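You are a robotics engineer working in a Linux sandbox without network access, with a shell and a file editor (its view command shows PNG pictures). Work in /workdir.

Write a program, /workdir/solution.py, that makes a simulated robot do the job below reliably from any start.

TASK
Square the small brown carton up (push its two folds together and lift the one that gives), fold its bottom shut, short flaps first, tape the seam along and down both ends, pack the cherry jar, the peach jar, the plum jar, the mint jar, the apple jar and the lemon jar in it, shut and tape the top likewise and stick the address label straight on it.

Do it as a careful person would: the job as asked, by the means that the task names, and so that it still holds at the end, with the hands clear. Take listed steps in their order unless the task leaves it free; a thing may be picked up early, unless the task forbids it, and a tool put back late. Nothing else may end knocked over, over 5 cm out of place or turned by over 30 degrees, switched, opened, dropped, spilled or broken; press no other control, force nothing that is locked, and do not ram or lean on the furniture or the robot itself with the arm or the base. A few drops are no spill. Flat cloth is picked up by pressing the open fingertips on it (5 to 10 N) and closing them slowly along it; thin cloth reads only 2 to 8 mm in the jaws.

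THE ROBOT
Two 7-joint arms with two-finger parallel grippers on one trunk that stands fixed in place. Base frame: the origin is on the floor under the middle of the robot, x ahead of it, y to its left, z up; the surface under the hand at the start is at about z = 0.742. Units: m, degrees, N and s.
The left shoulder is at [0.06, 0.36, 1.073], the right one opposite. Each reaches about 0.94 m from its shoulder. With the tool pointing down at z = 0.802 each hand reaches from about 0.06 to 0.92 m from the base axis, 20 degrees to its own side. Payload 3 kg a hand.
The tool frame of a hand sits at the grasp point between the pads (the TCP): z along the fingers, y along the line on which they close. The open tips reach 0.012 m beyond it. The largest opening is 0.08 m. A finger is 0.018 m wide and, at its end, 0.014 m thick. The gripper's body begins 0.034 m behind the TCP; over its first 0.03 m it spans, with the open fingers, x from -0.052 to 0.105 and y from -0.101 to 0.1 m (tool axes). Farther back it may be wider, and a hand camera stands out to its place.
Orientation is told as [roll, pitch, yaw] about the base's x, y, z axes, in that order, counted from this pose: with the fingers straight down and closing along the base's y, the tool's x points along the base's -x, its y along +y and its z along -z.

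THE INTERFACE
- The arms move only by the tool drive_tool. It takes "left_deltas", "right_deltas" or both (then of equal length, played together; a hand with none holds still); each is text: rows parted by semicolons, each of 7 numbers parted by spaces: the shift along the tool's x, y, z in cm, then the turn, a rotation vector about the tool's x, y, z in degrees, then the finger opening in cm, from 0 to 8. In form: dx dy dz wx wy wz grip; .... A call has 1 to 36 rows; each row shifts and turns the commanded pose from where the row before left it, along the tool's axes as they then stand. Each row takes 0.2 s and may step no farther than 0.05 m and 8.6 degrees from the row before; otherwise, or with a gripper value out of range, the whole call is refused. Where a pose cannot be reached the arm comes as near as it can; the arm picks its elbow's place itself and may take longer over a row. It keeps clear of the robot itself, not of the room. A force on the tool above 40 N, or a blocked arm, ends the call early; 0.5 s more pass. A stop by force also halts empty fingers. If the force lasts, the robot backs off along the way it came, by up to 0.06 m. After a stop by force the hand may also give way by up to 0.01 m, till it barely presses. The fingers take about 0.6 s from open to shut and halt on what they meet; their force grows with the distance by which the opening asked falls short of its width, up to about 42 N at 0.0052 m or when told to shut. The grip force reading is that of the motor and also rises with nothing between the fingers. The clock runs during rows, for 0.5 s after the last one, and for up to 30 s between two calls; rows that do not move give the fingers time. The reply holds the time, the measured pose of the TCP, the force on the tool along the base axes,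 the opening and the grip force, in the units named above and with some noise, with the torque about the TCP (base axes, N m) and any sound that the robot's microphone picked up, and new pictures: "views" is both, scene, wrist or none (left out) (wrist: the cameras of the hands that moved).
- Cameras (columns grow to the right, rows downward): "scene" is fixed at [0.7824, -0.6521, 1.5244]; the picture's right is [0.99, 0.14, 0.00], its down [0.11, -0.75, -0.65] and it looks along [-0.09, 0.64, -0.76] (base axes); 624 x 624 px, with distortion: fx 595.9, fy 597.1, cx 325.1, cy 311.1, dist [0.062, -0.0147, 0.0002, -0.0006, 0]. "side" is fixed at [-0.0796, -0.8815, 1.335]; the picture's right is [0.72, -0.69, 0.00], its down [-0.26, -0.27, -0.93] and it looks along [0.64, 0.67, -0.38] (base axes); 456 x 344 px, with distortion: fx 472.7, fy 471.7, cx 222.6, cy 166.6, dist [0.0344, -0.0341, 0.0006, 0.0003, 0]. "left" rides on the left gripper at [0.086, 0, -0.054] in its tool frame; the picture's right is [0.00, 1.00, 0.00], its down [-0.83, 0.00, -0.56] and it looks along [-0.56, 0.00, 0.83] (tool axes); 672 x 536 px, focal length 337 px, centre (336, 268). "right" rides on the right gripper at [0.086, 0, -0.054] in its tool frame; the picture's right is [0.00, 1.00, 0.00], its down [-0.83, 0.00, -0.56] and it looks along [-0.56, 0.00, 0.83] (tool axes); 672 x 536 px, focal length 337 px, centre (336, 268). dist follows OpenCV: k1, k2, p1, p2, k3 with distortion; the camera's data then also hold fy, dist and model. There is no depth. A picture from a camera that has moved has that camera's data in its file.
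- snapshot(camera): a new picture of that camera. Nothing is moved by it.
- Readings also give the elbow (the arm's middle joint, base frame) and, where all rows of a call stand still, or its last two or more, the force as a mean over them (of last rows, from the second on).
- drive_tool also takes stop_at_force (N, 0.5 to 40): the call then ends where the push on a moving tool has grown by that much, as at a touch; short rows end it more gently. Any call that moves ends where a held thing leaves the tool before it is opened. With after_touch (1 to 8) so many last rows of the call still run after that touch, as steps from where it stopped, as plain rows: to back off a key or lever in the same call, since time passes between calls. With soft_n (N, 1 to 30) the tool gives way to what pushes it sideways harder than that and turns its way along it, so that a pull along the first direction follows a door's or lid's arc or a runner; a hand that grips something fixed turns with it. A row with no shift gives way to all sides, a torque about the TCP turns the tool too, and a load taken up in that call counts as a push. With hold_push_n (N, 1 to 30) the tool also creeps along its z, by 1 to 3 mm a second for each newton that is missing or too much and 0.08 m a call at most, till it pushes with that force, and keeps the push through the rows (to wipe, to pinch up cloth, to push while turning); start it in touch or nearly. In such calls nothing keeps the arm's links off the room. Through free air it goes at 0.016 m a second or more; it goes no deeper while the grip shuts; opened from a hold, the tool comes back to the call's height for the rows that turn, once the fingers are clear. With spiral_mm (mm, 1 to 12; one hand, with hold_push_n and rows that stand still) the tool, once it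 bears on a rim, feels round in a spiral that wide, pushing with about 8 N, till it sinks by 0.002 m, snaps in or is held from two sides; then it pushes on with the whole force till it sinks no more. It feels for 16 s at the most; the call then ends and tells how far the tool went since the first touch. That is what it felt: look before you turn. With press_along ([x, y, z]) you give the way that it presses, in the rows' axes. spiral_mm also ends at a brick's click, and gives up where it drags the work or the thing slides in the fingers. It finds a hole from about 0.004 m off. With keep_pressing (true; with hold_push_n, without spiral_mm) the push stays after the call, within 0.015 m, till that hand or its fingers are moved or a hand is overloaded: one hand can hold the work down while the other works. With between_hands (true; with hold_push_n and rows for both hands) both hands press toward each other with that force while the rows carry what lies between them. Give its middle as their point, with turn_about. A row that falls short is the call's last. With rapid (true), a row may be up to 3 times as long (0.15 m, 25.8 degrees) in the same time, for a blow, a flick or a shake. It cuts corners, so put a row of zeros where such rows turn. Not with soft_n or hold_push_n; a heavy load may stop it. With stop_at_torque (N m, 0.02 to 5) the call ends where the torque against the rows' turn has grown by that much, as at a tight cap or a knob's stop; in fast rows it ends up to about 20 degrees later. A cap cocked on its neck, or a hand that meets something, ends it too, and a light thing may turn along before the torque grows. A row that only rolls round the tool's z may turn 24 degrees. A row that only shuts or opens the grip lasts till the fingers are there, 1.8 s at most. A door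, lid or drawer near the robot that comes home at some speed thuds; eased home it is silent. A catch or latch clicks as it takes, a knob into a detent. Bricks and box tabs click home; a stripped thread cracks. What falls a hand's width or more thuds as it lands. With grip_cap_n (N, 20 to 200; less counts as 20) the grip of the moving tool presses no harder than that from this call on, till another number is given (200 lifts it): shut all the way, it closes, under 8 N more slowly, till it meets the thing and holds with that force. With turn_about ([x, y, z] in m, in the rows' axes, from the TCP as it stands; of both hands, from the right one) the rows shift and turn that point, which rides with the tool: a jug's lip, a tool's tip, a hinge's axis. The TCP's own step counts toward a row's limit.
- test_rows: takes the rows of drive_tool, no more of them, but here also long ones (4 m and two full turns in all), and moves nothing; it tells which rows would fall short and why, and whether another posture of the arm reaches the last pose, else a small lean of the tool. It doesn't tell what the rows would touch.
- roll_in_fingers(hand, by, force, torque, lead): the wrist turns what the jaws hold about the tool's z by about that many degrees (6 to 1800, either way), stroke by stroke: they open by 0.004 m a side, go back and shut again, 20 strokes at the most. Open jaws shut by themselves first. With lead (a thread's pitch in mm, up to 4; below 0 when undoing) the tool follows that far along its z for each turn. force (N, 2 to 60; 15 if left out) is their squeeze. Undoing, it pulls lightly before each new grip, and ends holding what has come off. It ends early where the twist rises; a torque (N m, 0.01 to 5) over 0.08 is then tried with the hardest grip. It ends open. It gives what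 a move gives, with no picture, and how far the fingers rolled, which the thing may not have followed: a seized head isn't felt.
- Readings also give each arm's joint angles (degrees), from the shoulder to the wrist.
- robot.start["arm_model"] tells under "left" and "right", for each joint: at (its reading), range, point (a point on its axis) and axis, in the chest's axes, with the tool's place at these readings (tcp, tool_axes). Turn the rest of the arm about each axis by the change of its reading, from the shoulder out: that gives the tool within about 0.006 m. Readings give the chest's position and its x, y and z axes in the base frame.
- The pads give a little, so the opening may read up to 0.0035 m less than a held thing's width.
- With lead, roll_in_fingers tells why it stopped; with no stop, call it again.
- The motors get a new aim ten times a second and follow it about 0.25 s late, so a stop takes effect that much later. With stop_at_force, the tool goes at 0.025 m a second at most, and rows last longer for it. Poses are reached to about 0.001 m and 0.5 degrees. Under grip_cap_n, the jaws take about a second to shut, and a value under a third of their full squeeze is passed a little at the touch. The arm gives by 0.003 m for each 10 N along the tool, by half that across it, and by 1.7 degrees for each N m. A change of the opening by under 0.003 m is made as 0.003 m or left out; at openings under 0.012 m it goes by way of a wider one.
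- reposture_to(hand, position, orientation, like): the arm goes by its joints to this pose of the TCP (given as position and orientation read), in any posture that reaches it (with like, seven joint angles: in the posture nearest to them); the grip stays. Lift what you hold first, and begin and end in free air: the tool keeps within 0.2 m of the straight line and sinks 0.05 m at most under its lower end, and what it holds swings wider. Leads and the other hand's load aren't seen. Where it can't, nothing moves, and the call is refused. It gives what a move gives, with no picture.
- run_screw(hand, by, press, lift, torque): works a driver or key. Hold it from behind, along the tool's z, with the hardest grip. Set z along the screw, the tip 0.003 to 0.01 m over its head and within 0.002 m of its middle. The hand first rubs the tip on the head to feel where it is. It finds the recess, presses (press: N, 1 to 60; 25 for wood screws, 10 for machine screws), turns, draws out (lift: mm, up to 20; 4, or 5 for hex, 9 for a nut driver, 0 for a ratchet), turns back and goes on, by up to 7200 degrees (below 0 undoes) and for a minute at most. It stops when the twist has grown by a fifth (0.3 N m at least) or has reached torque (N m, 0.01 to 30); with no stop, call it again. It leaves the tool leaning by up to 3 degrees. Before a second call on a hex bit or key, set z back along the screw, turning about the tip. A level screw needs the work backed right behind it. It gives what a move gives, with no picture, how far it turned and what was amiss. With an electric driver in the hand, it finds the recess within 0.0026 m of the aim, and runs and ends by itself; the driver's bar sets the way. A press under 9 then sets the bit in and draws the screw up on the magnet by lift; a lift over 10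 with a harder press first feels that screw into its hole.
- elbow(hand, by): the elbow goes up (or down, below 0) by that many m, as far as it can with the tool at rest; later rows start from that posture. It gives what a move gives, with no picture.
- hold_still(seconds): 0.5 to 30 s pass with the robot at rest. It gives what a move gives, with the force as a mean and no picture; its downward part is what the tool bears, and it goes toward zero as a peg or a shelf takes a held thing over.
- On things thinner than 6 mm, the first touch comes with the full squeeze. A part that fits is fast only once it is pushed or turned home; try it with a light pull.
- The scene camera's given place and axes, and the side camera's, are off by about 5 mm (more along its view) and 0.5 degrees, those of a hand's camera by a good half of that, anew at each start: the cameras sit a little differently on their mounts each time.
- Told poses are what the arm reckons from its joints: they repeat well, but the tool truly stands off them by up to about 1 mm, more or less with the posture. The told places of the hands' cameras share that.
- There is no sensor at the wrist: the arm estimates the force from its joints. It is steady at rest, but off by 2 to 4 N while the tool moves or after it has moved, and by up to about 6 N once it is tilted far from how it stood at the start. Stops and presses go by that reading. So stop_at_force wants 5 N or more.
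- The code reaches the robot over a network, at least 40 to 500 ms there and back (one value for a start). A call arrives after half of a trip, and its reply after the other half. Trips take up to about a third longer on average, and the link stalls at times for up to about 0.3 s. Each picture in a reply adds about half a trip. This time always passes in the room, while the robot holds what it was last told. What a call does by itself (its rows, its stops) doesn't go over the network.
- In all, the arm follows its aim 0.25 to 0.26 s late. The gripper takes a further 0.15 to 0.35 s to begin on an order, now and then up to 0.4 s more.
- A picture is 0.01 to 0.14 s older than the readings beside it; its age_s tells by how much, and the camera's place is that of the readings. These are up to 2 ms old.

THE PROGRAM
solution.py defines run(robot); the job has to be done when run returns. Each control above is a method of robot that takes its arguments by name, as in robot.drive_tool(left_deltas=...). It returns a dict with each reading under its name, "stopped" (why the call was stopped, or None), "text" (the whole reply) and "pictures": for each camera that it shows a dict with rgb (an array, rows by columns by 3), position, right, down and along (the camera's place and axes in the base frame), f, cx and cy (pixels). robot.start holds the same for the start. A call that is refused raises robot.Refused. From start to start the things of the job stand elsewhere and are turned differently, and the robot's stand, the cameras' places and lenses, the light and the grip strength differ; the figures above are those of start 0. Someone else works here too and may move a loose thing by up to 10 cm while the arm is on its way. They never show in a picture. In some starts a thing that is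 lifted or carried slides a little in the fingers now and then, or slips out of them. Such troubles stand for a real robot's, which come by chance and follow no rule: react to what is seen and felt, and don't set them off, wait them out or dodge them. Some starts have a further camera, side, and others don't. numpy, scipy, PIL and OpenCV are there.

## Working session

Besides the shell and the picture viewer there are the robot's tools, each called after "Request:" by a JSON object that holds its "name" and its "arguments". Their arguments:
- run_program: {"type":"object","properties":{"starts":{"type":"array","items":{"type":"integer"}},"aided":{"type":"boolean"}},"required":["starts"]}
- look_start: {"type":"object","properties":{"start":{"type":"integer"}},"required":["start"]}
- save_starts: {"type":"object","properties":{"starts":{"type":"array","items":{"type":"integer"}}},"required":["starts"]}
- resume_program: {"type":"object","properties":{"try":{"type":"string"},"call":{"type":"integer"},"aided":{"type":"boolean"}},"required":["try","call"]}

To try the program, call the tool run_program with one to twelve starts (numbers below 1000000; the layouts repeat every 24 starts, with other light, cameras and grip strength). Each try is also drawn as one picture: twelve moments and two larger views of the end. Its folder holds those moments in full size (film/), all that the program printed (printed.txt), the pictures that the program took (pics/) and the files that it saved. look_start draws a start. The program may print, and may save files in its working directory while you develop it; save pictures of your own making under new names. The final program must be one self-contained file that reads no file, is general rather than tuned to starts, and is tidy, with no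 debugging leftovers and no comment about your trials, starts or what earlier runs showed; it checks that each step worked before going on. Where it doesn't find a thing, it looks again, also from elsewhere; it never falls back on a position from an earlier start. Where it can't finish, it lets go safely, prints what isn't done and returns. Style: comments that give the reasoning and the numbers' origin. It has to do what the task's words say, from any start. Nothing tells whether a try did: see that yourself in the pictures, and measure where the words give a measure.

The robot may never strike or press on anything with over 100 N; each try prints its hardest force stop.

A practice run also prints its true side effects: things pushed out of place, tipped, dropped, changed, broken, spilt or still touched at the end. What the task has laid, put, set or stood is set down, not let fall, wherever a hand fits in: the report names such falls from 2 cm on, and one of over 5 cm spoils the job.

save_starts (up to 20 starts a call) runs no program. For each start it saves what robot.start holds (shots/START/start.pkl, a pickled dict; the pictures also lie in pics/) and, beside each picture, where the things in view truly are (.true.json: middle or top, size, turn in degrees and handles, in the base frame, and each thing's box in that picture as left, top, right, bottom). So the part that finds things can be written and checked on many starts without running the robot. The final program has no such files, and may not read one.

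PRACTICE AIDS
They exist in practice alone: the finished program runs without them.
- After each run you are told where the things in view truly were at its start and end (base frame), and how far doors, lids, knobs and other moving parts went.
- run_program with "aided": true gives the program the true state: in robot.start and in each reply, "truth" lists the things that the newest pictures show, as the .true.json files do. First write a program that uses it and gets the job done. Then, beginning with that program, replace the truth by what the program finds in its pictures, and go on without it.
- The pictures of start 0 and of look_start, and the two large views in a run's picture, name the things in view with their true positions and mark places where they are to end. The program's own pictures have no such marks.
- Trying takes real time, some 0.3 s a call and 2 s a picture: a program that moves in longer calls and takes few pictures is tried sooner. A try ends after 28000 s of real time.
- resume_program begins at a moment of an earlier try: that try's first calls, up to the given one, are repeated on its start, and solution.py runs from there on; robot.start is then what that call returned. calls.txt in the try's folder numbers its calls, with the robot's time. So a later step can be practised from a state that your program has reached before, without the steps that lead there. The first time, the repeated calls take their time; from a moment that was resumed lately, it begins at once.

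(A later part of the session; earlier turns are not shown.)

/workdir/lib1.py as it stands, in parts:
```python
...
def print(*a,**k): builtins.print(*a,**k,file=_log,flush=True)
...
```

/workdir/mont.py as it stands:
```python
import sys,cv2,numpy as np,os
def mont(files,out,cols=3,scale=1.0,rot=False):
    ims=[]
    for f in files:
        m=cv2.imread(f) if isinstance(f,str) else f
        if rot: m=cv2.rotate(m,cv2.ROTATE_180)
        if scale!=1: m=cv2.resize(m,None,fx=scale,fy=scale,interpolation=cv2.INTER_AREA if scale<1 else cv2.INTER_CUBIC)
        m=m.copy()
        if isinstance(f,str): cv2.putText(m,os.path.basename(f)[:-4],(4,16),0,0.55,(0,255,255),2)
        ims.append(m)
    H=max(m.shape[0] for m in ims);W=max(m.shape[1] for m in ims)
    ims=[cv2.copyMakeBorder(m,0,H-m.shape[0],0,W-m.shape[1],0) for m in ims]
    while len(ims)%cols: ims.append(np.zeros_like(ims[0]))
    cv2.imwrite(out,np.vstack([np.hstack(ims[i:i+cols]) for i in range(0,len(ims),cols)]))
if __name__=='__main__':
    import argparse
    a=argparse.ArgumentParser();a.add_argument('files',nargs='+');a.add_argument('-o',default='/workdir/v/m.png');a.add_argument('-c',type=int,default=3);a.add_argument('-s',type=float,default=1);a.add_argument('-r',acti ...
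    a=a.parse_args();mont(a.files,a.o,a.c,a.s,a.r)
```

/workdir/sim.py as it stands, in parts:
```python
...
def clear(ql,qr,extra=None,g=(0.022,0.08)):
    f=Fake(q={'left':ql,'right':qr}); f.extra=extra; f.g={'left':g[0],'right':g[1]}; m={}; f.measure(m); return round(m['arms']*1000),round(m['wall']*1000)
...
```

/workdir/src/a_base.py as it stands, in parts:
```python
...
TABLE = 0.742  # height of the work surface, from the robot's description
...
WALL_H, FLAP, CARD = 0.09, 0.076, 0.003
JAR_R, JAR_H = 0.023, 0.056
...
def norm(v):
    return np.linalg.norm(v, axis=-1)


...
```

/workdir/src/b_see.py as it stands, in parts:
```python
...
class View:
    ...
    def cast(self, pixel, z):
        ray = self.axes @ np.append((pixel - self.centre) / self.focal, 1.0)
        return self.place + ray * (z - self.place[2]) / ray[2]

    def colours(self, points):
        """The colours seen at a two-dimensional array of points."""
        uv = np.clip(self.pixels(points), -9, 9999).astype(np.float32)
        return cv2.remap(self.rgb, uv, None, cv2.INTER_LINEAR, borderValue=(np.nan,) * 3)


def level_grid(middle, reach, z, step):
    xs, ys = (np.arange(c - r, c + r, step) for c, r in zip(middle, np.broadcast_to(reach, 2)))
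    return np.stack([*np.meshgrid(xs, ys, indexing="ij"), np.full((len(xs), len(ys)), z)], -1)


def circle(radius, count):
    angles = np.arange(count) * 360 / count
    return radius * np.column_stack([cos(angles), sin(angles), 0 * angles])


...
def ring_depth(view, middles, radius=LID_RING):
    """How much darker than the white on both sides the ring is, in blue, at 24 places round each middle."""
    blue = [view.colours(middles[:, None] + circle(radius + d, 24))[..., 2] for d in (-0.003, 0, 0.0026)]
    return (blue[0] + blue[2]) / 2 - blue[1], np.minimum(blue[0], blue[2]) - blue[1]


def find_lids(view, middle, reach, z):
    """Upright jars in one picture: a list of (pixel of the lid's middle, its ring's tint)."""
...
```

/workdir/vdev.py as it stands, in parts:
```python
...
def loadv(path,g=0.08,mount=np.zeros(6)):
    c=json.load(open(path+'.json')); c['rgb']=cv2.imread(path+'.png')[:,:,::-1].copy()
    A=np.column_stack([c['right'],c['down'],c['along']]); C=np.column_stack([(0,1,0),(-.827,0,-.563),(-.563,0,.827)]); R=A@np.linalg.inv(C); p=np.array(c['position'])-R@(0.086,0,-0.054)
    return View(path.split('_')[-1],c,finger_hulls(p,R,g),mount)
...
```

View /workdir/v/m.png

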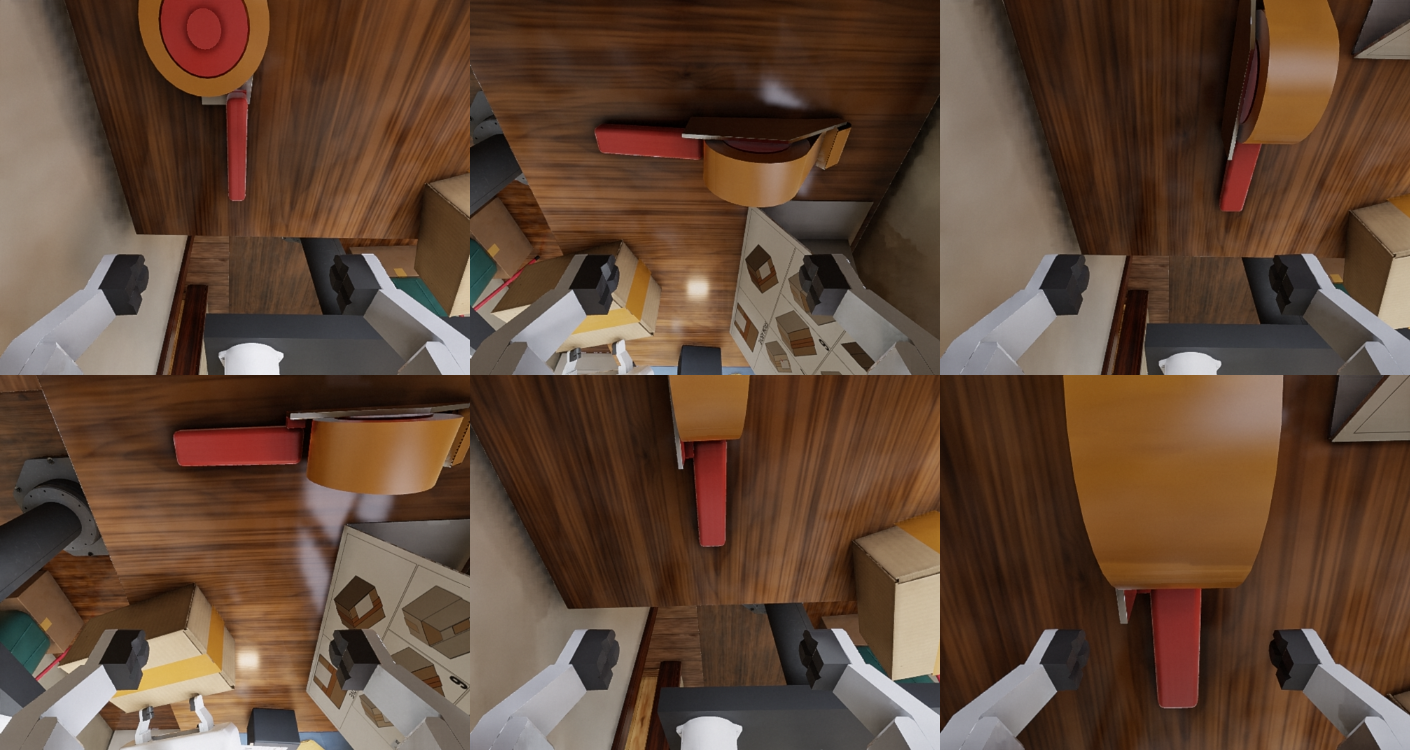

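View /workdir/runs/098_start147/film.png

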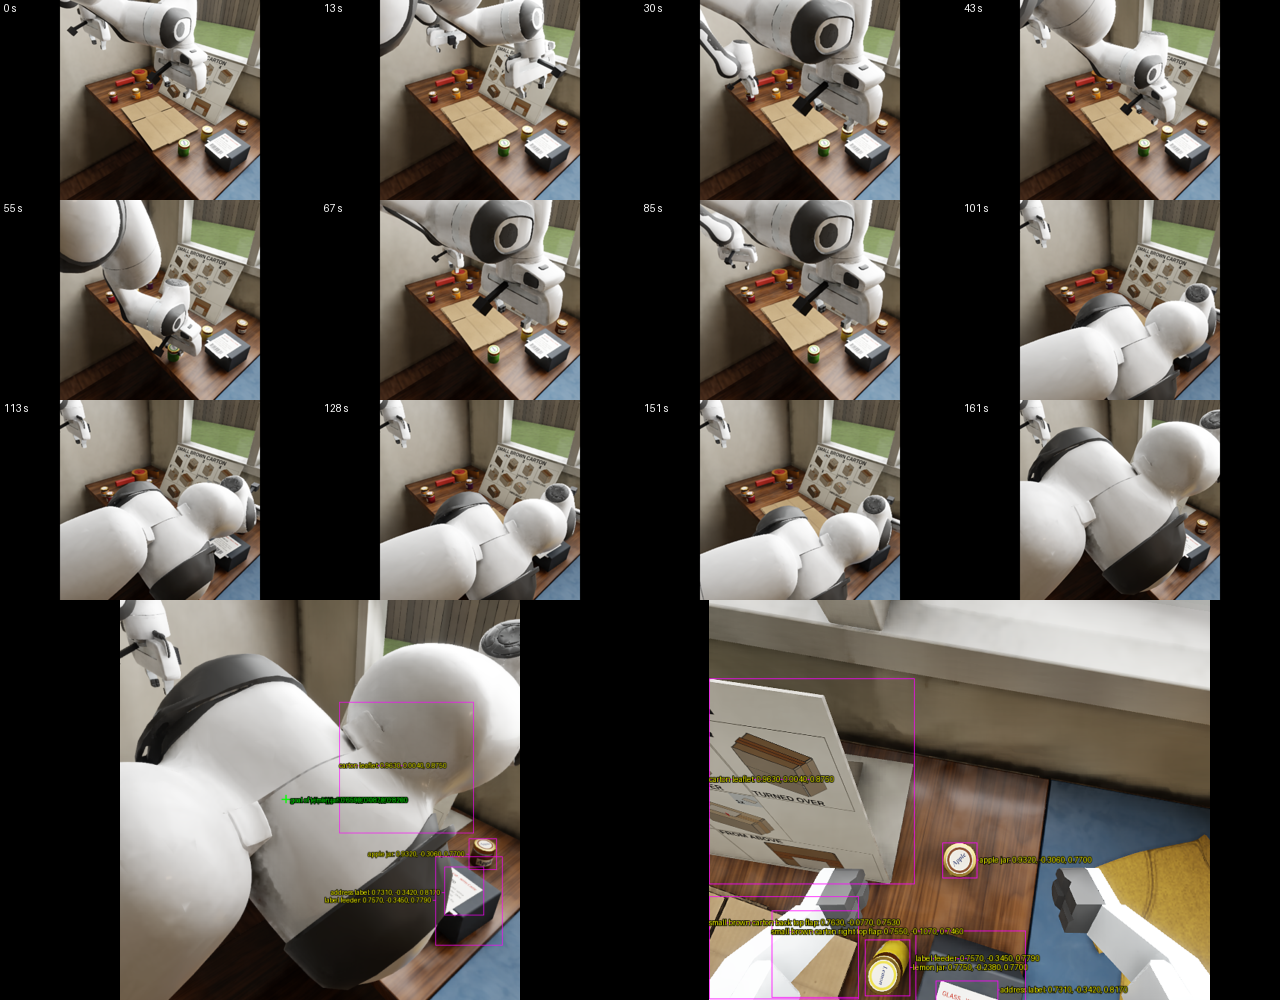

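```bash
cd /workdir; cat devtail.py; cat L; ls runs/098_start147/pics | grep png | tail; tail -25 runs/098_start147/calls.txt | tr '\n' ';'
```

```text
# ================================================================ DEV
import sys, pickle, os, traceback, glob
np.set_printoptions(precision=4, suppress=True, linewidth=250)
_log = open("log.txt", "w")
def log(*a): print(*a, file=_log, flush=True)
def _pack(o):
    if isinstance(o, Frame): return ("F", *o.pose, o.origin[2])
    if isinstance(o, Pose): return ("P", o.place, o.axes, o.grip)
    if isinstance(o, dict): return {k: _pack(v) for k, v in o.items() if k not in ("robot", "pictures", "truth", "arms", "room", "hold")}
    return o
def _unpack(o):
    if isinstance(o, tuple) and o and isinstance(o[0], str): return {"F": Frame, "P": Pose}[o[0]](*o[1:])
    if isinstance(o, dict): return {k: _unpack(v) for k, v in o.items()}
    return o
def _where():
    f = sys._getframe(2); out = []
    while f and len(out) < 2:
        if isinstance(f.f_locals.get("self"), Job) and f.f_code.co_name[0] != "<": out.append("%s:%d" % (f.f_code.co_name, f.f_lineno))
        f = f.f_back
    return " ".join(out[:1])
class Proxy:
    def __init__(s, r): s.r, s.start, s.Refused, s.n, s.T, s.job, s.hist = r, r.start, r.Refused, 0, {}, None, []; s.truth(r.start)
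    def truth(s, rep):
        for t in rep.get("truth", []): s.T[t["name"].replace("small brown ", "")] = dict(t, n=s.n)
    def __getattr__(s, name):
        def call(**k):
            s.n += 1; w = _where(); rep = getattr(s.r, name)(**k); s.truth(rep)
            if name == "snapshot":
                if k["camera"] in HANDS: s.hist.append((s.n, k["camera"], {a: b for a, b in s.job.arms.reply.items() if a not in ("pictures", "truth")}, dict(s.T)))
                return rep
            hands = [k["hand"]] if "hand" in k else [h for h in HANDS if h + "_deltas" in k]
            line = "%d %s %s" % (s.n, w, "RP" if name == "reposture_to" else "")
            for h in hands:
                p = np.array(rep[h + "_position"]); lag = (p - (np.array(k["position"]) if "position" in k else s.job.arms.aim[h].place)) * 1000
                line += " |%s %.3f,%.3f,%.3f lag %.1f,%.1f,%.1f F %.0f,%.0f,%.0f g%.1f/%.0f q%s" % (h[0], *p, *lag, *rep[h + "_wrist_force"], rep[h + "_opening"] * 1000, rep[h + "_grip_force"], ",".join("%.0f" % q for q in rep[h + "_joint angles"]))
            if "left" in hands and s.job.hold is not None and "position" not in k:
                from_ = s.job.arms.reply; s.job.arms.reply = rep; A = s.job.arms; line += " K%.0f ROL %.1f,%.1f,%.1f T%.2f" % (s.job.hold.askew, *(A.lag("left", s.job.hold.roller) @ s.job.box.axes * 1000), np.dot(rep["left_torque"], s.job.box.left)); A.reply = from_
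            log(line, *[l for l in rep["text"].split("\n") if "heard" in l or "short by" in l], "STOP " + rep["stopped"] if rep["stopped"] else "")
            if TRACE and TRACE in w: log("       ", s.state())
            return rep
        return call
    def state(s, snap=True):
        if not s.T: return ""
        if snap: s.snapshot(camera="scene")
        T = s.T; out = "TRUTH"
        if "carton left wall" in T and "carton right wall" in T:
            l, r = (np.array(T["carton %s wall" % k]["centre"]) for k in ("left", "right")); c = (l + r) / 2
            out += " box %.4f %.4f %.4f psi %.1f age %d" % (*c, (np.degrees(np.arctan2(*(l - r)[1::-1])) + 90) % 180 - 90, s.n - min(T["carton %s wall" % k]["n"] for k in ("left", "right")))
        if "carton" in T: out += " ctn %s y%s t%s" % (T["carton"]["centre"], T["carton"]["yaw"], T["carton"]["tilt"])
        if TRACE and "red tape gun" in T: g = T["red tape gun"]; return out.split("age")[0] + "GUN %s %s y%s t%s age %d" % (g["centre"], g["handles"][0], g["yaw"], g["tilt"], s.n - g["n"])
        out += " " + " ".join("".join(w[:2] for w in k.split()[1:3]) + " %.0f" % t["now"] for k, t in T.items() if "now" in t and t["n"] > s.n - 4)
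        return out
    def things(s):
        return " ".join("%s %s%s" % (k[:5], ",".join("%.3f" % v for v in t.get("handles", [t["centre"]])[0]), " y%s t%s" % (t["yaw"], t["tilt"]) if "jar" not in k or t["tilt"] > 2 else "") for k, t in s.T.items() if "carton" not in k and "feeder" not in k and "yaw" in t)
_locate = locate
def locate(views, shape, *a, **k):
    F, extra, share = _locate(views, shape, *a, **k)
    log("  LOC %s %s %.4f %.4f %.1f" % (_where(), shape.__name__, *F.pose), np.round(extra, 3 if "gun" in shape.__name__ else 1), "share %.2f" % share)
    if "top" in shape.__name__ or "lying" in shape.__name__: log("     ", PROXY.state(PROXY.n > 8))
    return F, extra, share
_hub, _tc = hub_rim, tape_contrast
def hub_rim(v): r = _hub(v); log("  HUB", r); return r
def tape_contrast(*a): r = _tc(*a); log("  TAPE", np.round(r * 100)); return r
_notice = Room.notice_jars
def _notice2(self, *a, **k):
    seen = _notice(self, *a, **k)
    log("  JARS", *["%s %s" % (n[:3], ",".join("%.1f" % v for v in (self.jars[n][:2] - PROXY.T[n + " jar"]["centre"][:2]) * 1000) if n + " jar" in PROXY.T else self.jars[n][:2]) for n in seen])
    return seen
Room.notice_jars = _notice2
def run(robot):
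    global PROXY
    P = PROXY = Proxy(robot); first = 0
    if RESUME:
        cks = [(pickle.load(open("/workdir/runs/%s/ck%d.pkl" % r, "rb")), r) for r in RESUME]
        ck, (src, first) = min(cks, key=lambda c: sum(norm(np.subtract(c[0]["arms"]["reply"][h + "_position"], robot.start[h + "_position"])) for h in HANDS) + 1e-4 * abs(c[0]["arms"]["reply"]["clock"] - robot.start.get("clock", 0)))
        log("resumed from", src, first); P.n = ck["n"]; P.T = ck["T"]; P.start = ck["arms"]["reply"]
    job = P.job = Job(P)
    if RESUME:
        for o, k in ((job, "job"), (job.arms, "arms"), (job.room, "room")): o.__dict__.update(_unpack(ck[k]))
    try:
        if EXP: exec(EXP, dict(globals(), job=job, arms=job.arms, P=P, src=src if RESUME else None))
        for i, (name, step) in enumerate(job.steps()):
            if i < first: continue
            pickle.dump(dict(job=_pack(job.__dict__), arms=_pack(job.arms.__dict__), room=_pack(job.room.__dict__), n=P.n, T=P.T), open("ck%d.pkl" % i, "wb"))
            if i > max(LAST, first): break
            log("== STEP %d %s (call %d, t %.0f)" % (i, name, P.n, job.arms.reply["clock"]))
            step()
            log("   ", P.state()); log("   ", P.things())
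            if i == 0: log("    room", job.room.front, job.room.right, job.room.wall, "work", job.work.pose, "mounts", *job.arms.mounts.values(), "jars", *["%s %s" % (n[:3], p[:2]) for n, p in job.room.jars.items()])
        log("== END OK t %.0f" % job.arms.reply["clock"])
    except (Trouble, robot.Refused) as e:
        log("== TROUBLE", str(e)[:110], [f.name + ":%d" % f.lineno for f in traceback.extract_tb(e.__traceback__)][1:]); log("   ", P.state()); log("   ", P.things())
        if LET_GO: job.let_go()
    except Exception:
        log("== CRASH", traceback.format_exc())
    pickle.dump(P.hist, open("hist.pkl", "wb"))
#!/bin/bash
# L RUNDIR [filter]: show log ; L -s RUN: summary of all starts of a run
if [ "$1" = -s ]; then for d in /workdir/runs/$2_*; do echo "# $(basename $d)"; grep -E "${3:-==}" $d/log.txt | tail -${4:-1} | cut -c1-${W:-230}; done; exit; fi
d=$(ls -d /workdir/runs/$1); shift; cut -c1-${W:-230} $d/log.txt | ${@:-cat}
020_left.png
040_right.png
060_left.png
080_right.png
088_right.png
097_right.png
105_right.png
113_right.png
121_right.png
129_right.png
90 129.5 s drive_tool;91 130.5 s drive_tool;92 131.9 s drive_tool;93 131.9 s snapshot;94 133.7 s drive_tool;95 134.9 s drive_tool;96 136.3 s drive_tool;97 137.6 s drive_tool;98 138.6 s drive_tool;99 139.9 s drive_tool;100 140.0 s snapshot;101 141.8 s drive_tool;102 143.0 s drive_tool;103 144.3 s drive_tool;104 145.7 s drive_tool;105 146.8 s drive_tool;106 148.2 s drive_tool;107 148.2 s snapshot;108 150.3 s drive_tool;109 151.5 s drive_tool;110 152.3 s drive_tool;111 153.8 s drive_tool;112 154.6 s drive_tool;113 156.2 s drive_tool;114 160.6 s drive_tool;
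```

```bash
cd /workdir; diff final_085.py solution.py | grep -v "^---" | cut -c1-150 | head -330
```

```text
46c46
<     """There is no room for the hand round a jar."""
>     """The hand does not get at a jar."""
296a297,298
> # In a bright picture the orange ring looks yellow. The share of green in the jam's colour still tells them apart.
> JAM_GREEN = {"cherry": 0.2, "peach": 0.3, "plum": 0.23, "mint": 0.5, "apple": 0.29, "lemon": 0.4}
318a321,329
> def jam_green(group):
>     """The paler half of what the cameras see of a jar's side is its label and gleam, and is left out."""
>     ring, depths = lid_place(group) + circle(JAR_R, 36), vec(0.022, 0.03, 0.038, 0.046)[:, None, None]
>     seen = [view.colours(ring[np.argsort(norm(ring - view.place))[:11]] - depths * Z) for view, _, _ in group]
>     rgb = np.reshape(seen, (-1, 3)) + 4
>     paleness = rgb.min(1) / rgb.max(1)
>     return np.median((rgb[:, 1] / rgb.sum(1))[paleness <= np.nanmedian(paleness)])
> 
> 
320c331
<     """Gives each name the group whose ring has the best fitting tint, and which is near its old place."""
>     """Gives each name the group whose ring and jam have the best fitting colours, and which is near its old place."""
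324a336,337
>     greens = np.subtract.outer([JAM_GREEN[name] for name in names], [jam_green(group) for group in groups])
>     cost += 2 * np.nan_to_num(abs(greens), nan=0.05)
330a344,363
> def find_fallen_jar(views, name, middle, reach):
>     """A jar on its side shows a pale neck between its jam and its golden lid. Returns its Frame, lid ahead, or None."""
>     # Four bands over its upper half, each at a distance from its middle and with a radius: foot, shoulder, neck, lid.
>     bands = np.array([(a, r * sin(angle), r * cos(angle)) for angle in range(-75, 76, 25)
>                       for a, r in ((-0.022, JAR_R), (0.008, JAR_R), (0.0145, 0.0205), (0.022, JAR_R))])
>     jam = 1 - 0.93 * np.divide(JAR_TINTS[name], max(JAR_TINTS[name]))  # the ring's colour, but deeper
>     hues = np.array([jam / jam.max(), jam / jam.max(), (1, 1, 1), (1, 0.8, 0.35)])
>     z = TABLE + JAR_R + 0.005  # it lies on the table or on the flat carton
>     middles, headings = level_grid(middle[:2], reach, z, 0.003).reshape(-1, 3), range(0, 360, 10)
>     scores = np.zeros((len(headings), len(middles)))
>     for (index, heading), view in product(enumerate(headings), views):
>         rgb = view.colours(middles[:, None] + bands @ turn(Z, heading).T).reshape(len(middles), -1, 4, 3) + 4
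>         rgb /= rgb.max(-1, keepdims=True)
>         _, shoulder, neck, lid = rgb.min(-1).mean(1).T
>         paler = np.maximum(neck - np.maximum(shoulder, lid), 0)
>         scores[index] += np.nan_to_num(paler * np.exp(-norm(rgb - hues).mean(1).sum(1))) / len(views)
>     index, best = np.unravel_index(scores.argmax(), scores.shape)
>     return Frame(*middles[best, :2], headings[index], z) if scores.max() > 0.055 else None  # a jar gives 0.1 to 0.3
> 
> 
664a698
> TWISTS = np.arange(-105, 196, 7.5)  # the hand's yaws against its arm that the last joint allows
724c758
<     def jar_grip(self, hand, name, lid, heights, leans, slide=0.0):
>     def jar_grip(self, hand, name, lid, heights, leans, slide=0.0, twists=TWISTS):
731c765
<         for height, lean, twist in product(heights, leans, np.arange(-105, 196, 7.5)):  # as the last joint allows
>         for height, lean, twist in product(heights, leans, twists):
1108c1142
<         """Runs an errand with a jar and tells whether it got there. One that slips out is looked for."""
>         """Runs an errand with a jar and tells whether it got there. One that slips out is found and stood up."""
1114a1149,1159
>         for _ in range(4):
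>             fallen = self.look_below(hand, name)
>             if not fallen:
>                 return False
>             with suppress(Slipped):
>                 self.stand_up(hand, name, fallen)
>         raise Trouble(f"the {name} jar does not get back on its foot")
> 
>     def look_below(self, hand, name):
>         """Finds a jar that has left the hand. Returns its Frame if it lies on its side."""
>         arms, views, sightings = self.arms, [], []
1119,1121c1164,1197
<             if name in self.room.notice_jars(arms.look(hand), below[:2], 0.2, self.is_packed):
<                 return False
<         raise Trouble(f"the {name} jar slipped out and is not to be seen standing")
>             views += arms.look(hand)
>             if name in self.room.notice_jars(views[-1:], below[:2], 0.2, self.is_packed):
>                 # A lying jar's label can pass for a lid, but not at the same place from two sides.
>                 if any(norm(self.room.jars[name] - place) < 0.004 for place in sightings):
>                     return None
>                 sightings.append(self.room.jars[name])
>         fallen = find_fallen_jar(views, name, below, 0.2)
>         if self.room.in_carton(fallen.origin) if fallen else not sightings:
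>             raise Trouble(f"the {name} jar slipped out and is lost or out of reach")
>         return fallen
> 
>     def stand_up(self, hand, name, fallen):
>         """Lays a fallen jar where there is room, grips it anew leaning toward its lid, and leans the other way.
> 
>         The hand keeps off the table up to 31 degrees. That is enough: a jar settles upright from a tilt of up to 39.
>         """
>         arms, over = self.arms, vec(*fallen.at(0.006, 0)[:2], TABLE + JAR_H)
>         lying, tilted = -0.027, -0.011  # the TCP against a standing jar's lid, when the jar touches the table
>         # Jaws that stand nearly across the jar turn it into line.
>         twists = TWISTS[abs(sin(bearing(hand, over) - SIDE[hand] * TWISTS - fallen.heading)) < sin(16)]
>         grip = self.room.jar_grip(hand, name, over, [lying], (0, -10, 10), twists=twists)
>         if not grip:
>             raise Trouble(f"the {name} jar lies where there is no room for the hand")
>         yaw, lean, *_ = grip
>         toward_lid = -31 * np.sign(cos(yaw - fallen.heading))
>         pose = upright_grip(over + lying * Z, yaw, lean, JAR_OPEN + 0.4)
>         self.swing_to(hand, pose.raised_to(TRANSIT).place, yaw, lean)
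>         arms.go(hand, pose + 0.06 * Z, pose + 0.025 * Z, step=0.02)
>         arms.creep(hand, pose)
>         for setting in ((lean, lying, toward_lid), (-toward_lid, tilted, -toward_lid)):
>             arms.set_grip(hand, 0, grip_cap_n=200)
>             if not self.holds_jar(hand):
>                 return arms.set_grip(hand, JAR_OPEN)
>             self.set_down(hand, name, *setting)
1128a1205
>         leftmost = room.wall - 0.1 - 0.2 * sin(abs(lean))  # the hand's body and its wrist swing round as it turns
1130c1207
<                  for y in np.arange(room.right + 0.04, room.wall - 0.1, 0.01) if side * (y - self.work.origin[1]) > 0]
>                  for y in np.arange(room.right + 0.04, leftmost, 0.01) if side * (y - self.work.origin[1]) > 0]
1164c1241
<             if name in seen and hover < 0.1 and not moved:
>             if name in seen and hover < 0.15 and not moved:
1179c1256
<         raise Trouble(f"the {name} jar cannot be picked up")
>         raise Cramped(f"the {name} jar cannot be picked up")
1188d1264
<         arms = self.arms
1190c1266,1272
<         found = self.free_spot(hand, name, lean, height, True)
>         self.set_down(hand, name, lean, height, lean)
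>         self.arms.go(hand, self.arms.aim[hand].raised_to(TRANSIT), step=0.025)
> 
>     def set_down(self, hand, name, lean, height, lean_after):
>         """Lowers the held jar onto a free place. The hand stays round it, open."""
>         arms = self.arms
>         found = self.free_spot(hand, name, lean_after, height, True)
1199,1200c1281,1282
<         arms.go(hand, pose + 0.02 * Z, step=0.02)
<         arms.go(hand, pose, step=0.005, wait=1)
>         arms.go(hand, pose + 0.02 * Z, pose + 0.01 * Z, step=0.02)
>         arms.creep(hand, pose)
1202c1284
<         arms.go(hand, arms.aim[hand].raised_to(TRANSIT), step=0.025)
>         arms.go(hand, upright_grip(pose.place, yaw, lean_after, JAR_OPEN), swing=5)
1611,1618c1693,1695
<             for _ in range(4):
<                 try:
<                     if self.carry(name, self.pack_jar, *slot):
<                         break
<                 except Cramped:  # it was moved to where only a leaning hand gets it
<                     self.carry(name, self.set_aside)
<             else:
<                 raise Trouble(f"the {name} jar does not get into the carton")
>             hand = self.hand_for(name)
>             self.get_in(name, slot)
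>             self.shove_carton(hand, 0)
1627a1705,1735
> 
>     def get_in(self, name, slot):
>         for _ in range(5):
>             with suppress(Cramped):
>                 if self.carry(name, self.pack_jar, *slot):
>                     return
>                 continue
>             try:  # it was moved to where only a leaning hand gets it,
>                 self.carry(name, self.set_aside)
>             except Cramped:  # or under a flap, so the carton gives way by a flap's width
>                 self.shove_carton(self.hand_for(name), -FLAP * SIDE[self.hand_for(name)])
>         raise Trouble(f"the {name} jar does not get into the carton")
> 
>     def shove_carton(self, hand, offset):
>         """Draws the open carton sideways by the inside of a long wall, till it stands that far left of its place."""
>         arms, box = self.arms, self.box
>         way, yaw = offset - self.work.local(box.origin)[1], box.heading + SLOTS[0][2]
>         if abs(way) < 0.025:
>             return
>         # In line with its balance point it does not turn. It weighs about as much as half a jar.
>         a = sum(a for a, _ in self.packed) / (len(self.packed) + 0.5)
>         wall = box.at(a, 0, -0.005) + np.sign(way) * box.axes @ vec(-0.006, HALF_W - 0.019, 0)  # the fingers' corner
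>         shift = way * self.work.left
>         path = box.at(0, 0, -0.005), wall, wall + shift, box.at(0, 0, 0.01) + shift, box.at(0, 0, 0.11) + shift
>         arms.go(hand, arms.aim[hand].raised_to(TRANSIT).opened(0))
>         self.swing_to(hand, box.at(0, 0, 0.11), yaw, 0)
>         arms.go(hand, *[upright_grip(place, yaw, 0, 0) for place in path], step=0.008)
>         self.box = Frame(*(box.origin + shift)[:2], box.heading, box.origin[2])
>         self.flank()
>         self.spread = self.look_at_box(self.spread)
>         self.room.carton = self.box
```

```bash
cd /workdir; grep -A1 "^LAYOUT [379] \|^LAYOUT 11 " /tmp/f.txt; awk '/^LAYOUT 3 /,/^LAYOUT 4 /' /tmp/f.txt | head -30; cat runs/085_start123/calls.txt | wc -l; sed -n 1,140p fake.py
```

```text
LAYOUT 3 work [ 0.613  0.02  20.   ] flat [ 0.688  0.009 -7.443] wall 0.588 gun [ 0.739  0.408 -3.576] label [ 0.729 -0.343 -5.28 ]
   grip apple (-40, -0.008) yaw 191 free 0.0208
--
LAYOUT 7 work [ 0.613  0.02  20.   ] flat [ 0.732  0.115 -9.239] wall 0.690 gun [0.733 0.478 0.907] label [ 0.766 -0.25   2.627]
   grip lemon (-16, -0.008) yaw 175 free 0.0161
--
LAYOUT 9 work [ 0.613  0.02  20.   ] flat [ 0.645  0.024 -2.701] wall 0.588 gun [0.693 0.403 2.783] label [ 0.752 -0.347  1.087]
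   parked ch 0.59,0.27>0.59,0.33 pe 0.66,0.27>0.59,0.43 mi 0.65,-0.22>0.59,-0.36
--
LAYOUT 11 work [ 0.613  0.03  20.   ] flat [ 0.71   0.119 -0.263] wall 0.684 gun [0.669 0.464 8.583] label [ 0.76  -0.246  0.263]
   parked ch 0.63,0.36>0.59,0.51 pe 0.71,0.35>0.59,0.58 pl 0.83,0.36>0.59,0.41 mi 0.59,-0.13>0.59,-0.26 ap 0.79,-0.09>0.77,-0.13 le 0.62,-0.20>0.64,-0.21
LAYOUT 3 work [ 0.613  0.02  20.   ] flat [ 0.688  0.009 -7.443] wall 0.588 gun [ 0.739  0.408 -3.576] label [ 0.729 -0.343 -5.28 ]
   grip apple (-40, -0.008) yaw 191 free 0.0208
   parked ch 0.60,0.29>0.59,0.30 pe 0.72,0.24>0.59,0.37 mi 0.64,-0.23>0.59,-0.23 ap 0.93,-0.31>0.59,-0.30
  stand_bottom_up:1379 r arms 7 r[24,20,3,107,15,68,-3]
  pinch_flap:1396 r arms 7 r[24,20,3,107,15,68,-3]
  stand_bottom_up:1382 lr arms 6 l[42,2,-11,136,41,42,17] r[19,40,3,76,20,80,-8]
  grip_gun:1486 l lenv 0 l[-5,51,2,94,2,18,-190]
  grip_gun:1487 l lenv 0 l[-5,52,2,93,2,18,-190]
  grip_gun:1488 l lenv 0 l[-5,52,2,93,2,18,-190]
  put_gun_back:1531 l lenv 0 l[-5,51,2,95,3,17,-190]
  put_gun_back:1532 l lenv 0 l[-5,51,2,95,3,17,-190]
  grip_gun:1486 l lenv 0 l[-5,51,2,94,2,18,-190]
  grip_gun:1487 l lenv 0 l[-5,52,2,93,2,18,-190]
  grip_gun:1488 l lenv 0 l[-5,52,2,93,2,18,-190]
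  put_gun_back:1531 l lenv 0 l[-5,51,2,95,3,17,-190]
  put_gun_back:1532 l lenv 0 l[-5,51,2,95,3,17,-190]
LAYOUT 4 work [ 0.613  0.02  20.   ] flat [0.722 0.041 0.01 ] wall 0.634 gun [ 0.724  0.443 -6.217] label [ 0.871 -0.242 -1.831]
505
"""offline kinematic run of the whole job on a surveyed layout. fake.py [-v] layouts..."""
import sys,os,glob,pickle,numpy as np
import sim
G={'__name__':'sol'}
exec(compile(''.join(open(f).read() for f in sorted(glob.glob('/workdir/src/*.py'))),'sol','exec'),G)
globals().update({k:v for k,v in G.items() if k[0]!='_'})
def unpack(o):
    if isinstance(o,tuple) and o and isinstance(o[0],str): return {"F":Frame,"P":Pose}[o[0]](*o[1:])
    if isinstance(o,dict): return {k:unpack(v) for k,v in o.items()}
    return o
def stack():
    f=sys._getframe(); out=[]
    while f:
        if isinstance(f.f_locals.get('self'),Job) and f.f_code.co_name[0]!='<': out.append(f)
        f=f.f_back
    return out
class F2(sim.Fake):
    Refused=KeyError
    def measure(s,m):
        st=stack(); names=[f.f_code.co_name for f in st]; s.extra=sim.GUN if s.job.hold else None
        super().measure(m); room=s.job.room
        but=[f.f_locals['name'] for f in st if 'name' in f.f_locals]
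        for h in s.A:
            L,p,R,_=sim.links(s.A[h],s.q[h]); H=np.vstack(hand_parts(s.g[h]*100)[2 if 'tape' in names or 'take_label' in names else 0:])@R.T+p
            low=L[L[:,2]-L[:,3]<1.0]
            cc,room.carton=room.carton,None; e=min([room.clearance(H,but)]+[room.clearance(l[None,:3],but)-l[3] for l in low]); room.carton=cc
            m[h[0]+'env']=min(m.get(h[0]+'env',9),e)
    def say(s,m,tag):
        f=stack()[0]; lim=dict(arms=.008,wall=.01,lim=.005,q4=.035,q6=.002,z=.008,env=.003)
        bad=['%s %d'%(k,v*1000) for k,v in m.items() if (k in lim and v<lim[k]) or (k not in lim and k[0] in tag[:2] and v<lim[k[1:]])]
        if bad or 'FAIL' in tag or s.verbose:
            print('  %s:%d'%(f.f_code.co_name,f.f_lineno),tag,*(bad if not s.verbose else ['%s %d'%(k,v*1000) for k,v in m.items() if k in('arms','wall','lenv','renv')]+['!']*bool(bad)+bad),*[h[0]+str(np.round(s.q[h]).astype(int).tolist()).replace(' ','') for h in s.A if h[0] in tag[:2]])
def go(i,verbose=False,steps=range(1,12)):
    ck=unpack(pickle.load(open(f'/workdir/v/lay{i}.pkl','rb')))
    r=F2(wall=ck['room']['wall'],q={'left':[5,8,0,112,0,50,-85],'right':[15,8,0,112,0,50,-75]}); r.verbose=verbose
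    job=r.job=Job(r); job.__dict__.update(ck['job']); job.room.__dict__.update(ck['room']); job.choose_work_place()
    A=job.arms
    A.look=lambda *h,**k:list(h); A.picture=lambda h:h; job.holds_jar=lambda h:True
    job.room.notice_jars=lambda *a,**k:list(job.room.jars)
    def fl(views,angles,spread): job.angle=angles[0] if len(angles)==1 else 28; return True
    job.find_lying=fl; job.find_box=lambda v,f,*a,**k:list(f)
    G['locate']=lambda views,shape,feat,z,near,r,s,extra=(),*a,**k:(Frame(*near,z),list(extra),1.0); G['gather_lids']=lambda *a:[0]*6; G['lid_place']=lambda g:job.box.origin; G['hub_rim']=lambda *v:np.zeros(3); G['tape_contrast']=lambda *v:np.ones(3)
    def opening(h):
        n=stack()[0].f_code.co_name if stack() else ''
        return {'pinch_flap':0.0034,'grip_gun':0.022}.get(n,r.g[h])
    A.opening=opening
    note=A.note
    def note2(*a,**k): note(*a,**k); A.sounds='rip snap'
    A.note=note2; A.lag=lambda *a:np.zeros(3)
    def press(hand,d,lag,point=None):
        t=0.012 if d@job.box.along>0.5 else 0.006
        A.shift(hand,d*(t+lag)); return t,t+lag
    A.press=press
    pass
    print('LAYOUT',i,'work',job.work.pose.round(3),'flat',job.flat.pose.round(3),'wall %.3f'%job.room.wall,'gun',job.room.gun.pose.round(3),'label',job.room.label.pose.round(3))
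    tj=job.take_jar
    def tj2(h,n,*a):
        o=tj(h,n,*a)
        if abs(o[0])>5: print('   grip',n,o,'yaw %.0f'%yaw_of(h,A.aim[h]),'free %.4f'%job.room.room_for((A.aim[h]-0.02*Z).opened(6.4),[n]))
        return o
    job.take_jar=tj2
    j0=dict(job.room.jars)
    for k,(name,step) in enumerate(job.steps()):
        if k==0 or k>max(steps): continue
        r.verbose=verbose and k in steps
        try: step()
        except Trouble as e: print('  TROUBLE',name,e); break
        if k==1: print('   parked',*['%s %.2f,%.2f>%.2f,%.2f'%(n[:2],*j0[n][:2],*p[:2]) for n,p in job.room.jars.items() if norm(p-j0[n])>0.001])
    return job
if __name__=='__main__':
    a=sys.argv[1:]; v='-v' in a; st=range(1,12)
    for x in a:
        if x.startswith('s'): st=eval('['+x[1:]+']')
    for i in a:
        if i.isdigit(): go(int(i),v,st)
```

```bash
cd /workdir; for s in 151 153 155; do ls runs/098_start$s/pics | grep png | tail -8 | tr '\n' ' '; echo; done; python3 - <<'E'
import cv2,numpy as np,glob
ims=[cv2.resize(cv2.imread(f),None,fx=.7,fy=.7) for f in sorted(glob.glob('runs/098_start155/pics/*.png'))[-6:]]
cv2.imwrite('v/m.png',np.vstack([np.hstack(ims[::2]),np.hstack(ims[1::2])]))
E
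```

```text
156_left.png 157_right.png 173_left.png 174_right.png 206_left.png 207_right.png 212_left.png 213_right.png 
152_right.png 166_right.png 177_left.png 179_left.png 182_left.png 184_left.png 189_left.png 195_left.png 
402_right.png 421_right.png 437_left.png 438_right.png 440_left.png 441_right.png 443_left.png 444_right.png 
```

View /workdir/v/m.png

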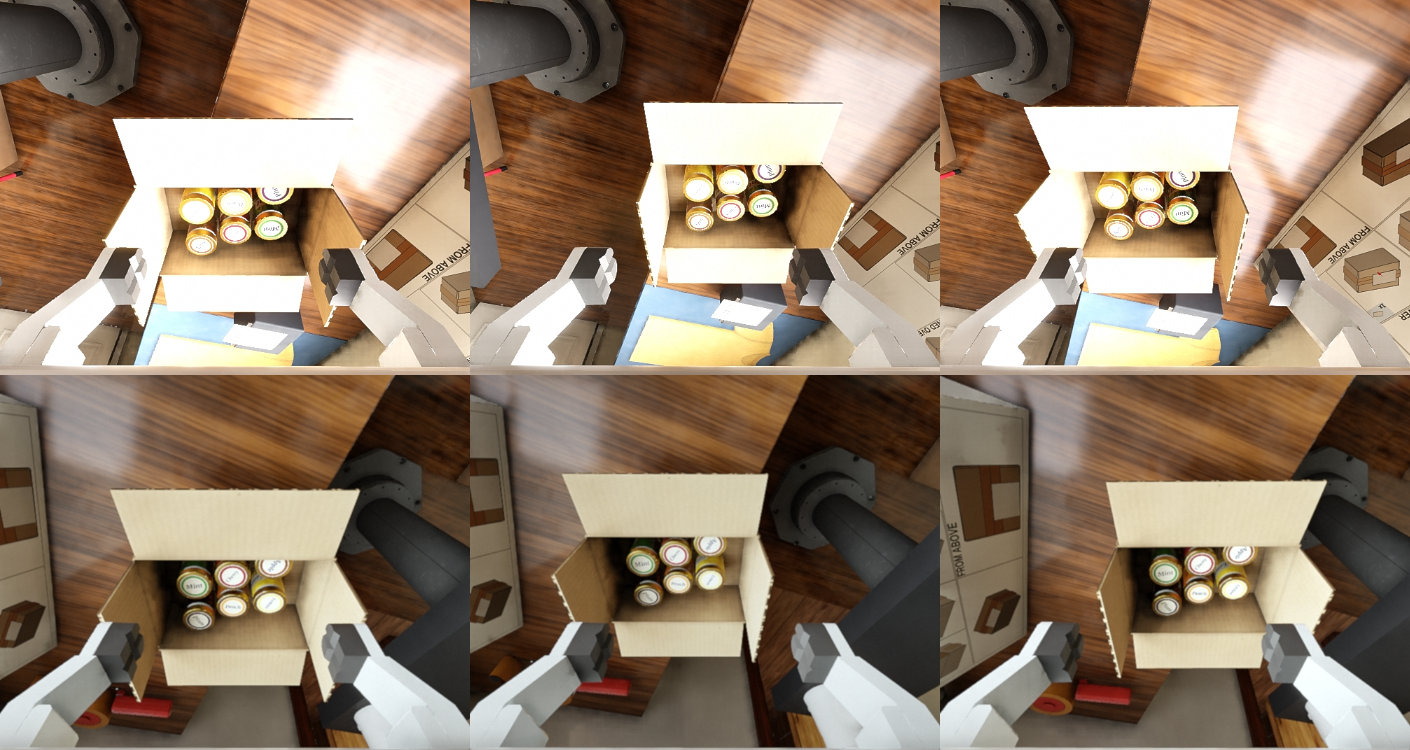

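```bash
cd /workdir; cat vdev.py; cat runs/098_start155/pics/444_right.json | head -c 900
```

```text
"""offline access to saved pictures as View objects"""
import sys,glob,json,pickle,cv2,numpy as np
def build(parts=None):
    return ''.join(open(f).read() for f in sorted(glob.glob('/workdir/src/*.py')))
exec(build())
np.set_printoptions(precision=4,suppress=True,linewidth=200)
def finger_hulls(p,R,g):
    F=np.array([(x,y,z) for x in(-.013,.013) for y,z in((-.004,.016),(.018,.016),(.03,-.02),(.03,-.05),(-.004,-.05))])
    return [p+((F+[0,g/2,0])*[1,s,1])@R.T for s in(1,-1)]
def loadv(path,g=0.08,mount=np.zeros(6)):
    c=json.load(open(path+'.json')); c['rgb']=cv2.imread(path+'.png')[:,:,::-1].copy()
    A=np.column_stack([c['right'],c['down'],c['along']]); C=np.column_stack([(0,1,0),(-.827,0,-.563),(-.563,0,.827)]); R=A@np.linalg.inv(C); p=np.array(c['position'])-R@(0.086,0,-0.054)
    return View(path.split('_')[-1],c,finger_hulls(p,R,g),mount)
def survey(s):
    d=glob.glob(f'/workdir/runs/051_start{s}')[0]
    return [loadv(f[:-4]) for f in sorted(glob.glob(d+'/pics/*t.png'))],pickle.load(open(d+'/truth.pkl','rb'))
NAMES='cherry peach plum mint apple lemon'.split()
from mont import mont
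def show(views,outlines=(),out='/workdir/v/m.png',cols=3,scale=0.7,rot=True):
    ims=[]
    for v in views:
        m=np.ascontiguousarray(np.nan_to_num(v.rgb,nan=60).astype(np.uint8)[...,::-1])
        for P in outlines:
            for u in v.pixels(P): cv2.circle(m,(int(np.clip(u[0],-99,999)),int(np.clip(u[1],-99,999))),1,(255,255,0),-1)
        ims.append(m)
    mont(ims,out,cols=cols,scale=scale,rot=rot)
def unpack(o):
    if isinstance(o,tuple) and o and isinstance(o[0],str): return {"F":Frame,"P":Pose}[o[0]](*o[1:])
    if isinstance(o,dict): return {k:unpack(v) for k,v in o.items()}
    return o
def ckpt(run,i=None):
    f=sorted(glob.glob(f'/workdir/runs/{run}/ck*.pkl'),key=lambda f:int(f.split('ck')[-1][:-4]))[-1] if i is None else f'/workdir/runs/{run}/ck{i}.pkl'
    return unpack(pickle.load(open(f,'rb')))
def hist(run,mounts=None):
    """{call: View} with .T truth"""
    H=pickle.load(open(f'/workdir/runs/{run}/hist.pkl','rb')); files=[f for f in sorted(glob.glob(f'/workdir/runs/{run}/pics/*t.png')) if not f.split('/')[-1].startswith('000')][-len(H):]
    mounts=mounts or ckpt(run)['arms']['mounts']; out={}
    for (n,cam,rep,T),f in zip(H,files):
        assert f.endswith(cam+'.png')
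        c=json.load(open(f[:-4]+'.json')); c['rgb']=cv2.imread(f)[:,:,::-1].copy()
        class R: start=rep
        A=Arms(R); A.mounts=mounts; v=out[n]=A.view(cam,c); v.T=T; v.file=f; v.arms=A
    return out
{"position": [0.726, -0.1612, 1.0675], "right": [-0.9411, -0.3381, 0.0008], "down": [-0.2785, 0.7766, 0.5651], "along": [-0.1916, 0.5316, -0.8251], "f": 337.2, "cx": 336.0, "cy": 268.0, "age_s": 0.045}
```

```bash
cd /workdir; cat > v/pk.py <<'E'
from vdev import *
import sys
def last_pack_views(run):
    fs=sorted(glob.glob(f'/workdir/runs/{run}/pics/*t.png'))
    return fs
fs=last_pack_views('098_start155')[-6:]
true={'ch':(0.625,0.007),'pe':(0.606,0.057),'pl':(0.645,0.097),'mi':(0.667,0.036),'ap':(0.585,-0.03),'le':(0.562,0.03)}
z=TABLE+1.5*CARD+JAR_H
for f in fs:
    v=loadv(f[:-4]); L=find_lids(v,(0.614,0.031),0.13,z)
    print(f[-13:],[min(true,key=lambda k:norm(v.cast(p,z)[:2]-true[k])) for p,t in L])
    for k,p in true.items():
        near=level_grid(p,0.005,z,0.0004).reshape(-1,3); depth,clear=ring_depth(v,near); i=np.nan_to_num(np.sqrt(np.maximum(depth,0)).mean(1)).argmax()
        white=np.percentile(v.colours(near[i]+circle(0.0105,24)[None])[0],70,0)
        print('    ',k,white.round(),'clear %.2f depth %.2f mean %.1f'%((clear[i]>-2).mean(),(depth[i]>2).mean(),depth[i].mean()))
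E
python3 - < v/pk.py
```

```text
/437_left.png ['ch', 'ap', 'mi', 'pe']
     ch [255. 255. 255.] clear 1.00 depth 1.00 mean 88.3
     pe [255. 255. 255.] clear 0.58 depth 0.96 mean 18.5
     pl [255. 255. 255.] clear 0.83 depth 0.62 mean 75.8
     mi [255. 255. 254.] clear 1.00 depth 1.00 mean 94.6
     ap [255. 255. 255.] clear 1.00 depth 1.00 mean 86.1
     le [255. 255. 255.] clear 0.54 depth 0.38 mean 14.5
438_right.png ['mi', 'ch', 'pe', 'pl', 'ap']
     ch [215. 216. 215.] clear 0.42 depth 0.58 mean 12.6
     pe [238. 243. 237.] clear 0.29 depth 0.58 mean 10.2
     pl [212. 214. 198.] clear 0.88 depth 1.00 mean 55.1
     mi [214. 215. 203.] clear 1.00 depth 1.00 mean 59.9
     ap [246. 252. 248.] clear 0.79 depth 0.83 mean 65.6
     le [248. 255. 252.] clear 0.50 depth 1.00 mean 22.0
/440_left.png ['ch', 'mi', 'ap', 'pe']
     ch [255. 255. 255.] clear 1.00 depth 1.00 mean 109.2
     pe [255. 255. 255.] clear 0.88 depth 1.00 mean 27.9
     pl [255. 254. 254.] clear 0.88 depth 0.88 mean 81.2
     mi [255. 255. 253.] clear 1.00 depth 1.00 mean 88.1
     ap [255. 255. 254.] clear 1.00 depth 1.00 mean 90.6
     le [255. 255. 255.] clear 0.62 depth 0.38 mean 11.0
441_right.png ['ch', 'mi', 'pe', 'pl', 'ap']
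     ch [214. 214. 214.] clear 0.42 depth 0.67 mean 12.4
     pe [225. 224. 219.] clear 0.29 depth 0.67 mean 7.7
     pl [205. 207. 192.] clear 0.92 depth 1.00 mean 43.7
     mi [205. 206. 193.] clear 1.00 depth 1.00 mean 49.9
     ap [234. 241. 236.] clear 0.96 depth 1.00 mean 61.5
     le [238. 245. 241.] clear 0.08 depth 1.00 mean 13.7
/443_left.png ['ap', 'ch', 'mi', 'pe']
     ch [255. 255. 255.] clear 1.00 depth 1.00 mean 101.2
     pe [255. 255. 255.] clear 0.79 depth 1.00 mean 26.5
     pl [255. 255. 254.] clear 0.67 depth 0.71 mean 91.4
     mi [255. 255. 255.] clear 1.00 depth 1.00 mean 99.2
     ap [255. 255. 254.] clear 1.00 depth 1.00 mean 85.4
     le [255. 255. 255.] clear 0.58 depth 0.33 mean 16.6
444_right.png ['ch', 'mi', 'pe', 'pl', 'ap']
     ch [242. 247. 244.] clear 0.42 depth 0.54 mean 13.3
     pe [241. 238. 232.] clear 0.29 depth 0.67 mean 9.5
     pl [219. 221. 205.] clear 0.92 depth 1.00 mean 51.5
     mi [219. 221. 207.] clear 1.00 depth 1.00 mean 58.5
     ap [254. 255. 254.] clear 0.92 depth 0.92 mean 66.9
     le [254. 255. 254.] clear 0.38 depth 1.00 mean 20.5
```

```bash
cd /workdir; python3 - <<'E'
import cv2,numpy as np,glob
fs=sorted(glob.glob('runs/098_start151/pics/*.png'))[-6:]
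ims=[cv2.resize(cv2.imread(f),None,fx=.7,fy=.7) for f in fs]
cv2.imwrite('v/m.png',np.vstack([np.hstack(ims[::2]),np.hstack(ims[1::2])]))
E
tail -40 runs/098_start151/calls.txt | tr '\n' ';'; ls runs/098_start151/film;  tail -32 runs/098_start153/calls.txt | tr '\n' ';'
```

```text
147 234.2 s reposture_to;148 236.8 s drive_tool;149 238.3 s drive_tool;150 243.4 s drive_tool;151 251.1 s drive_tool;152 252.9 s drive_tool;153 255.1 s drive_tool;154 256.1 s drive_tool;155 258.6 s reposture_to;156 261.5 s drive_tool;157 265.9 s drive_tool;158 270.8 s drive_tool;159 272.0 s drive_tool;160 273.8 s drive_tool;161 275.5 s drive_tool;162 281.2 s drive_tool;163 284.4 s drive_tool;164 285.4 s drive_tool;165 286.9 s drive_tool;166 288.5 s drive_tool;167 289.8 s drive_tool;168 292.2 s reposture_to;169 294.9 s reposture_to;170 296.1 s drive_tool;171 296.1 s snapshot;172 296.2 s snapshot;173 298.7 s drive_tool;174 304.1 s drive_tool;175 306.3 s drive_tool;176 307.7 s drive_tool;177 307.8 s snapshot;178 307.9 s snapshot;179 311.3 s reposture_to;180 314.2 s reposture_to;181 315.6 s drive_tool;182 318.7 s drive_tool;183 320.7 s drive_tool;184 323.1 s drive_tool;185 324.4 s drive_tool;186 326.8 s drive_tool;00_0s.png
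01_19s.png
02_43s.png
03_61s.png
04_82s.png
05_104s.png
06_125s.png
07_156s.png
08_188s.png
09_220s.png
10_281s.png
11_327s.png
155 324.7 s drive_tool;156 327.5 s reposture_to;157 331.6 s drive_tool;158 331.9 s snapshot;159 334.4 s drive_tool;160 336.0 s drive_tool;161 338.0 s drive_tool;162 340.1 s drive_tool;163 341.9 s drive_tool;164 343.4 s drive_tool;165 344.8 s drive_tool;166 346.4 s drive_tool;167 348.1 s drive_tool;168 349.7 s drive_tool;169 351.4 s drive_tool;170 354.8 s drive_tool;171 359.3 s drive_tool;172 360.9 s drive_tool;173 362.6 s drive_tool;174 364.1 s drive_tool;175 365.7 s drive_tool;176 368.2 s drive_tool;177 370.9 s drive_tool;178 377.1 s drive_tool;179 379.9 s drive_tool;180 381.8 s drive_tool;181 382.9 s drive_tool;182 387.1 s drive_tool;183 388.7 s drive_tool;184 390.8 s drive_tool;185 392.2 s drive_tool;186 394.9 s drive_tool;
```

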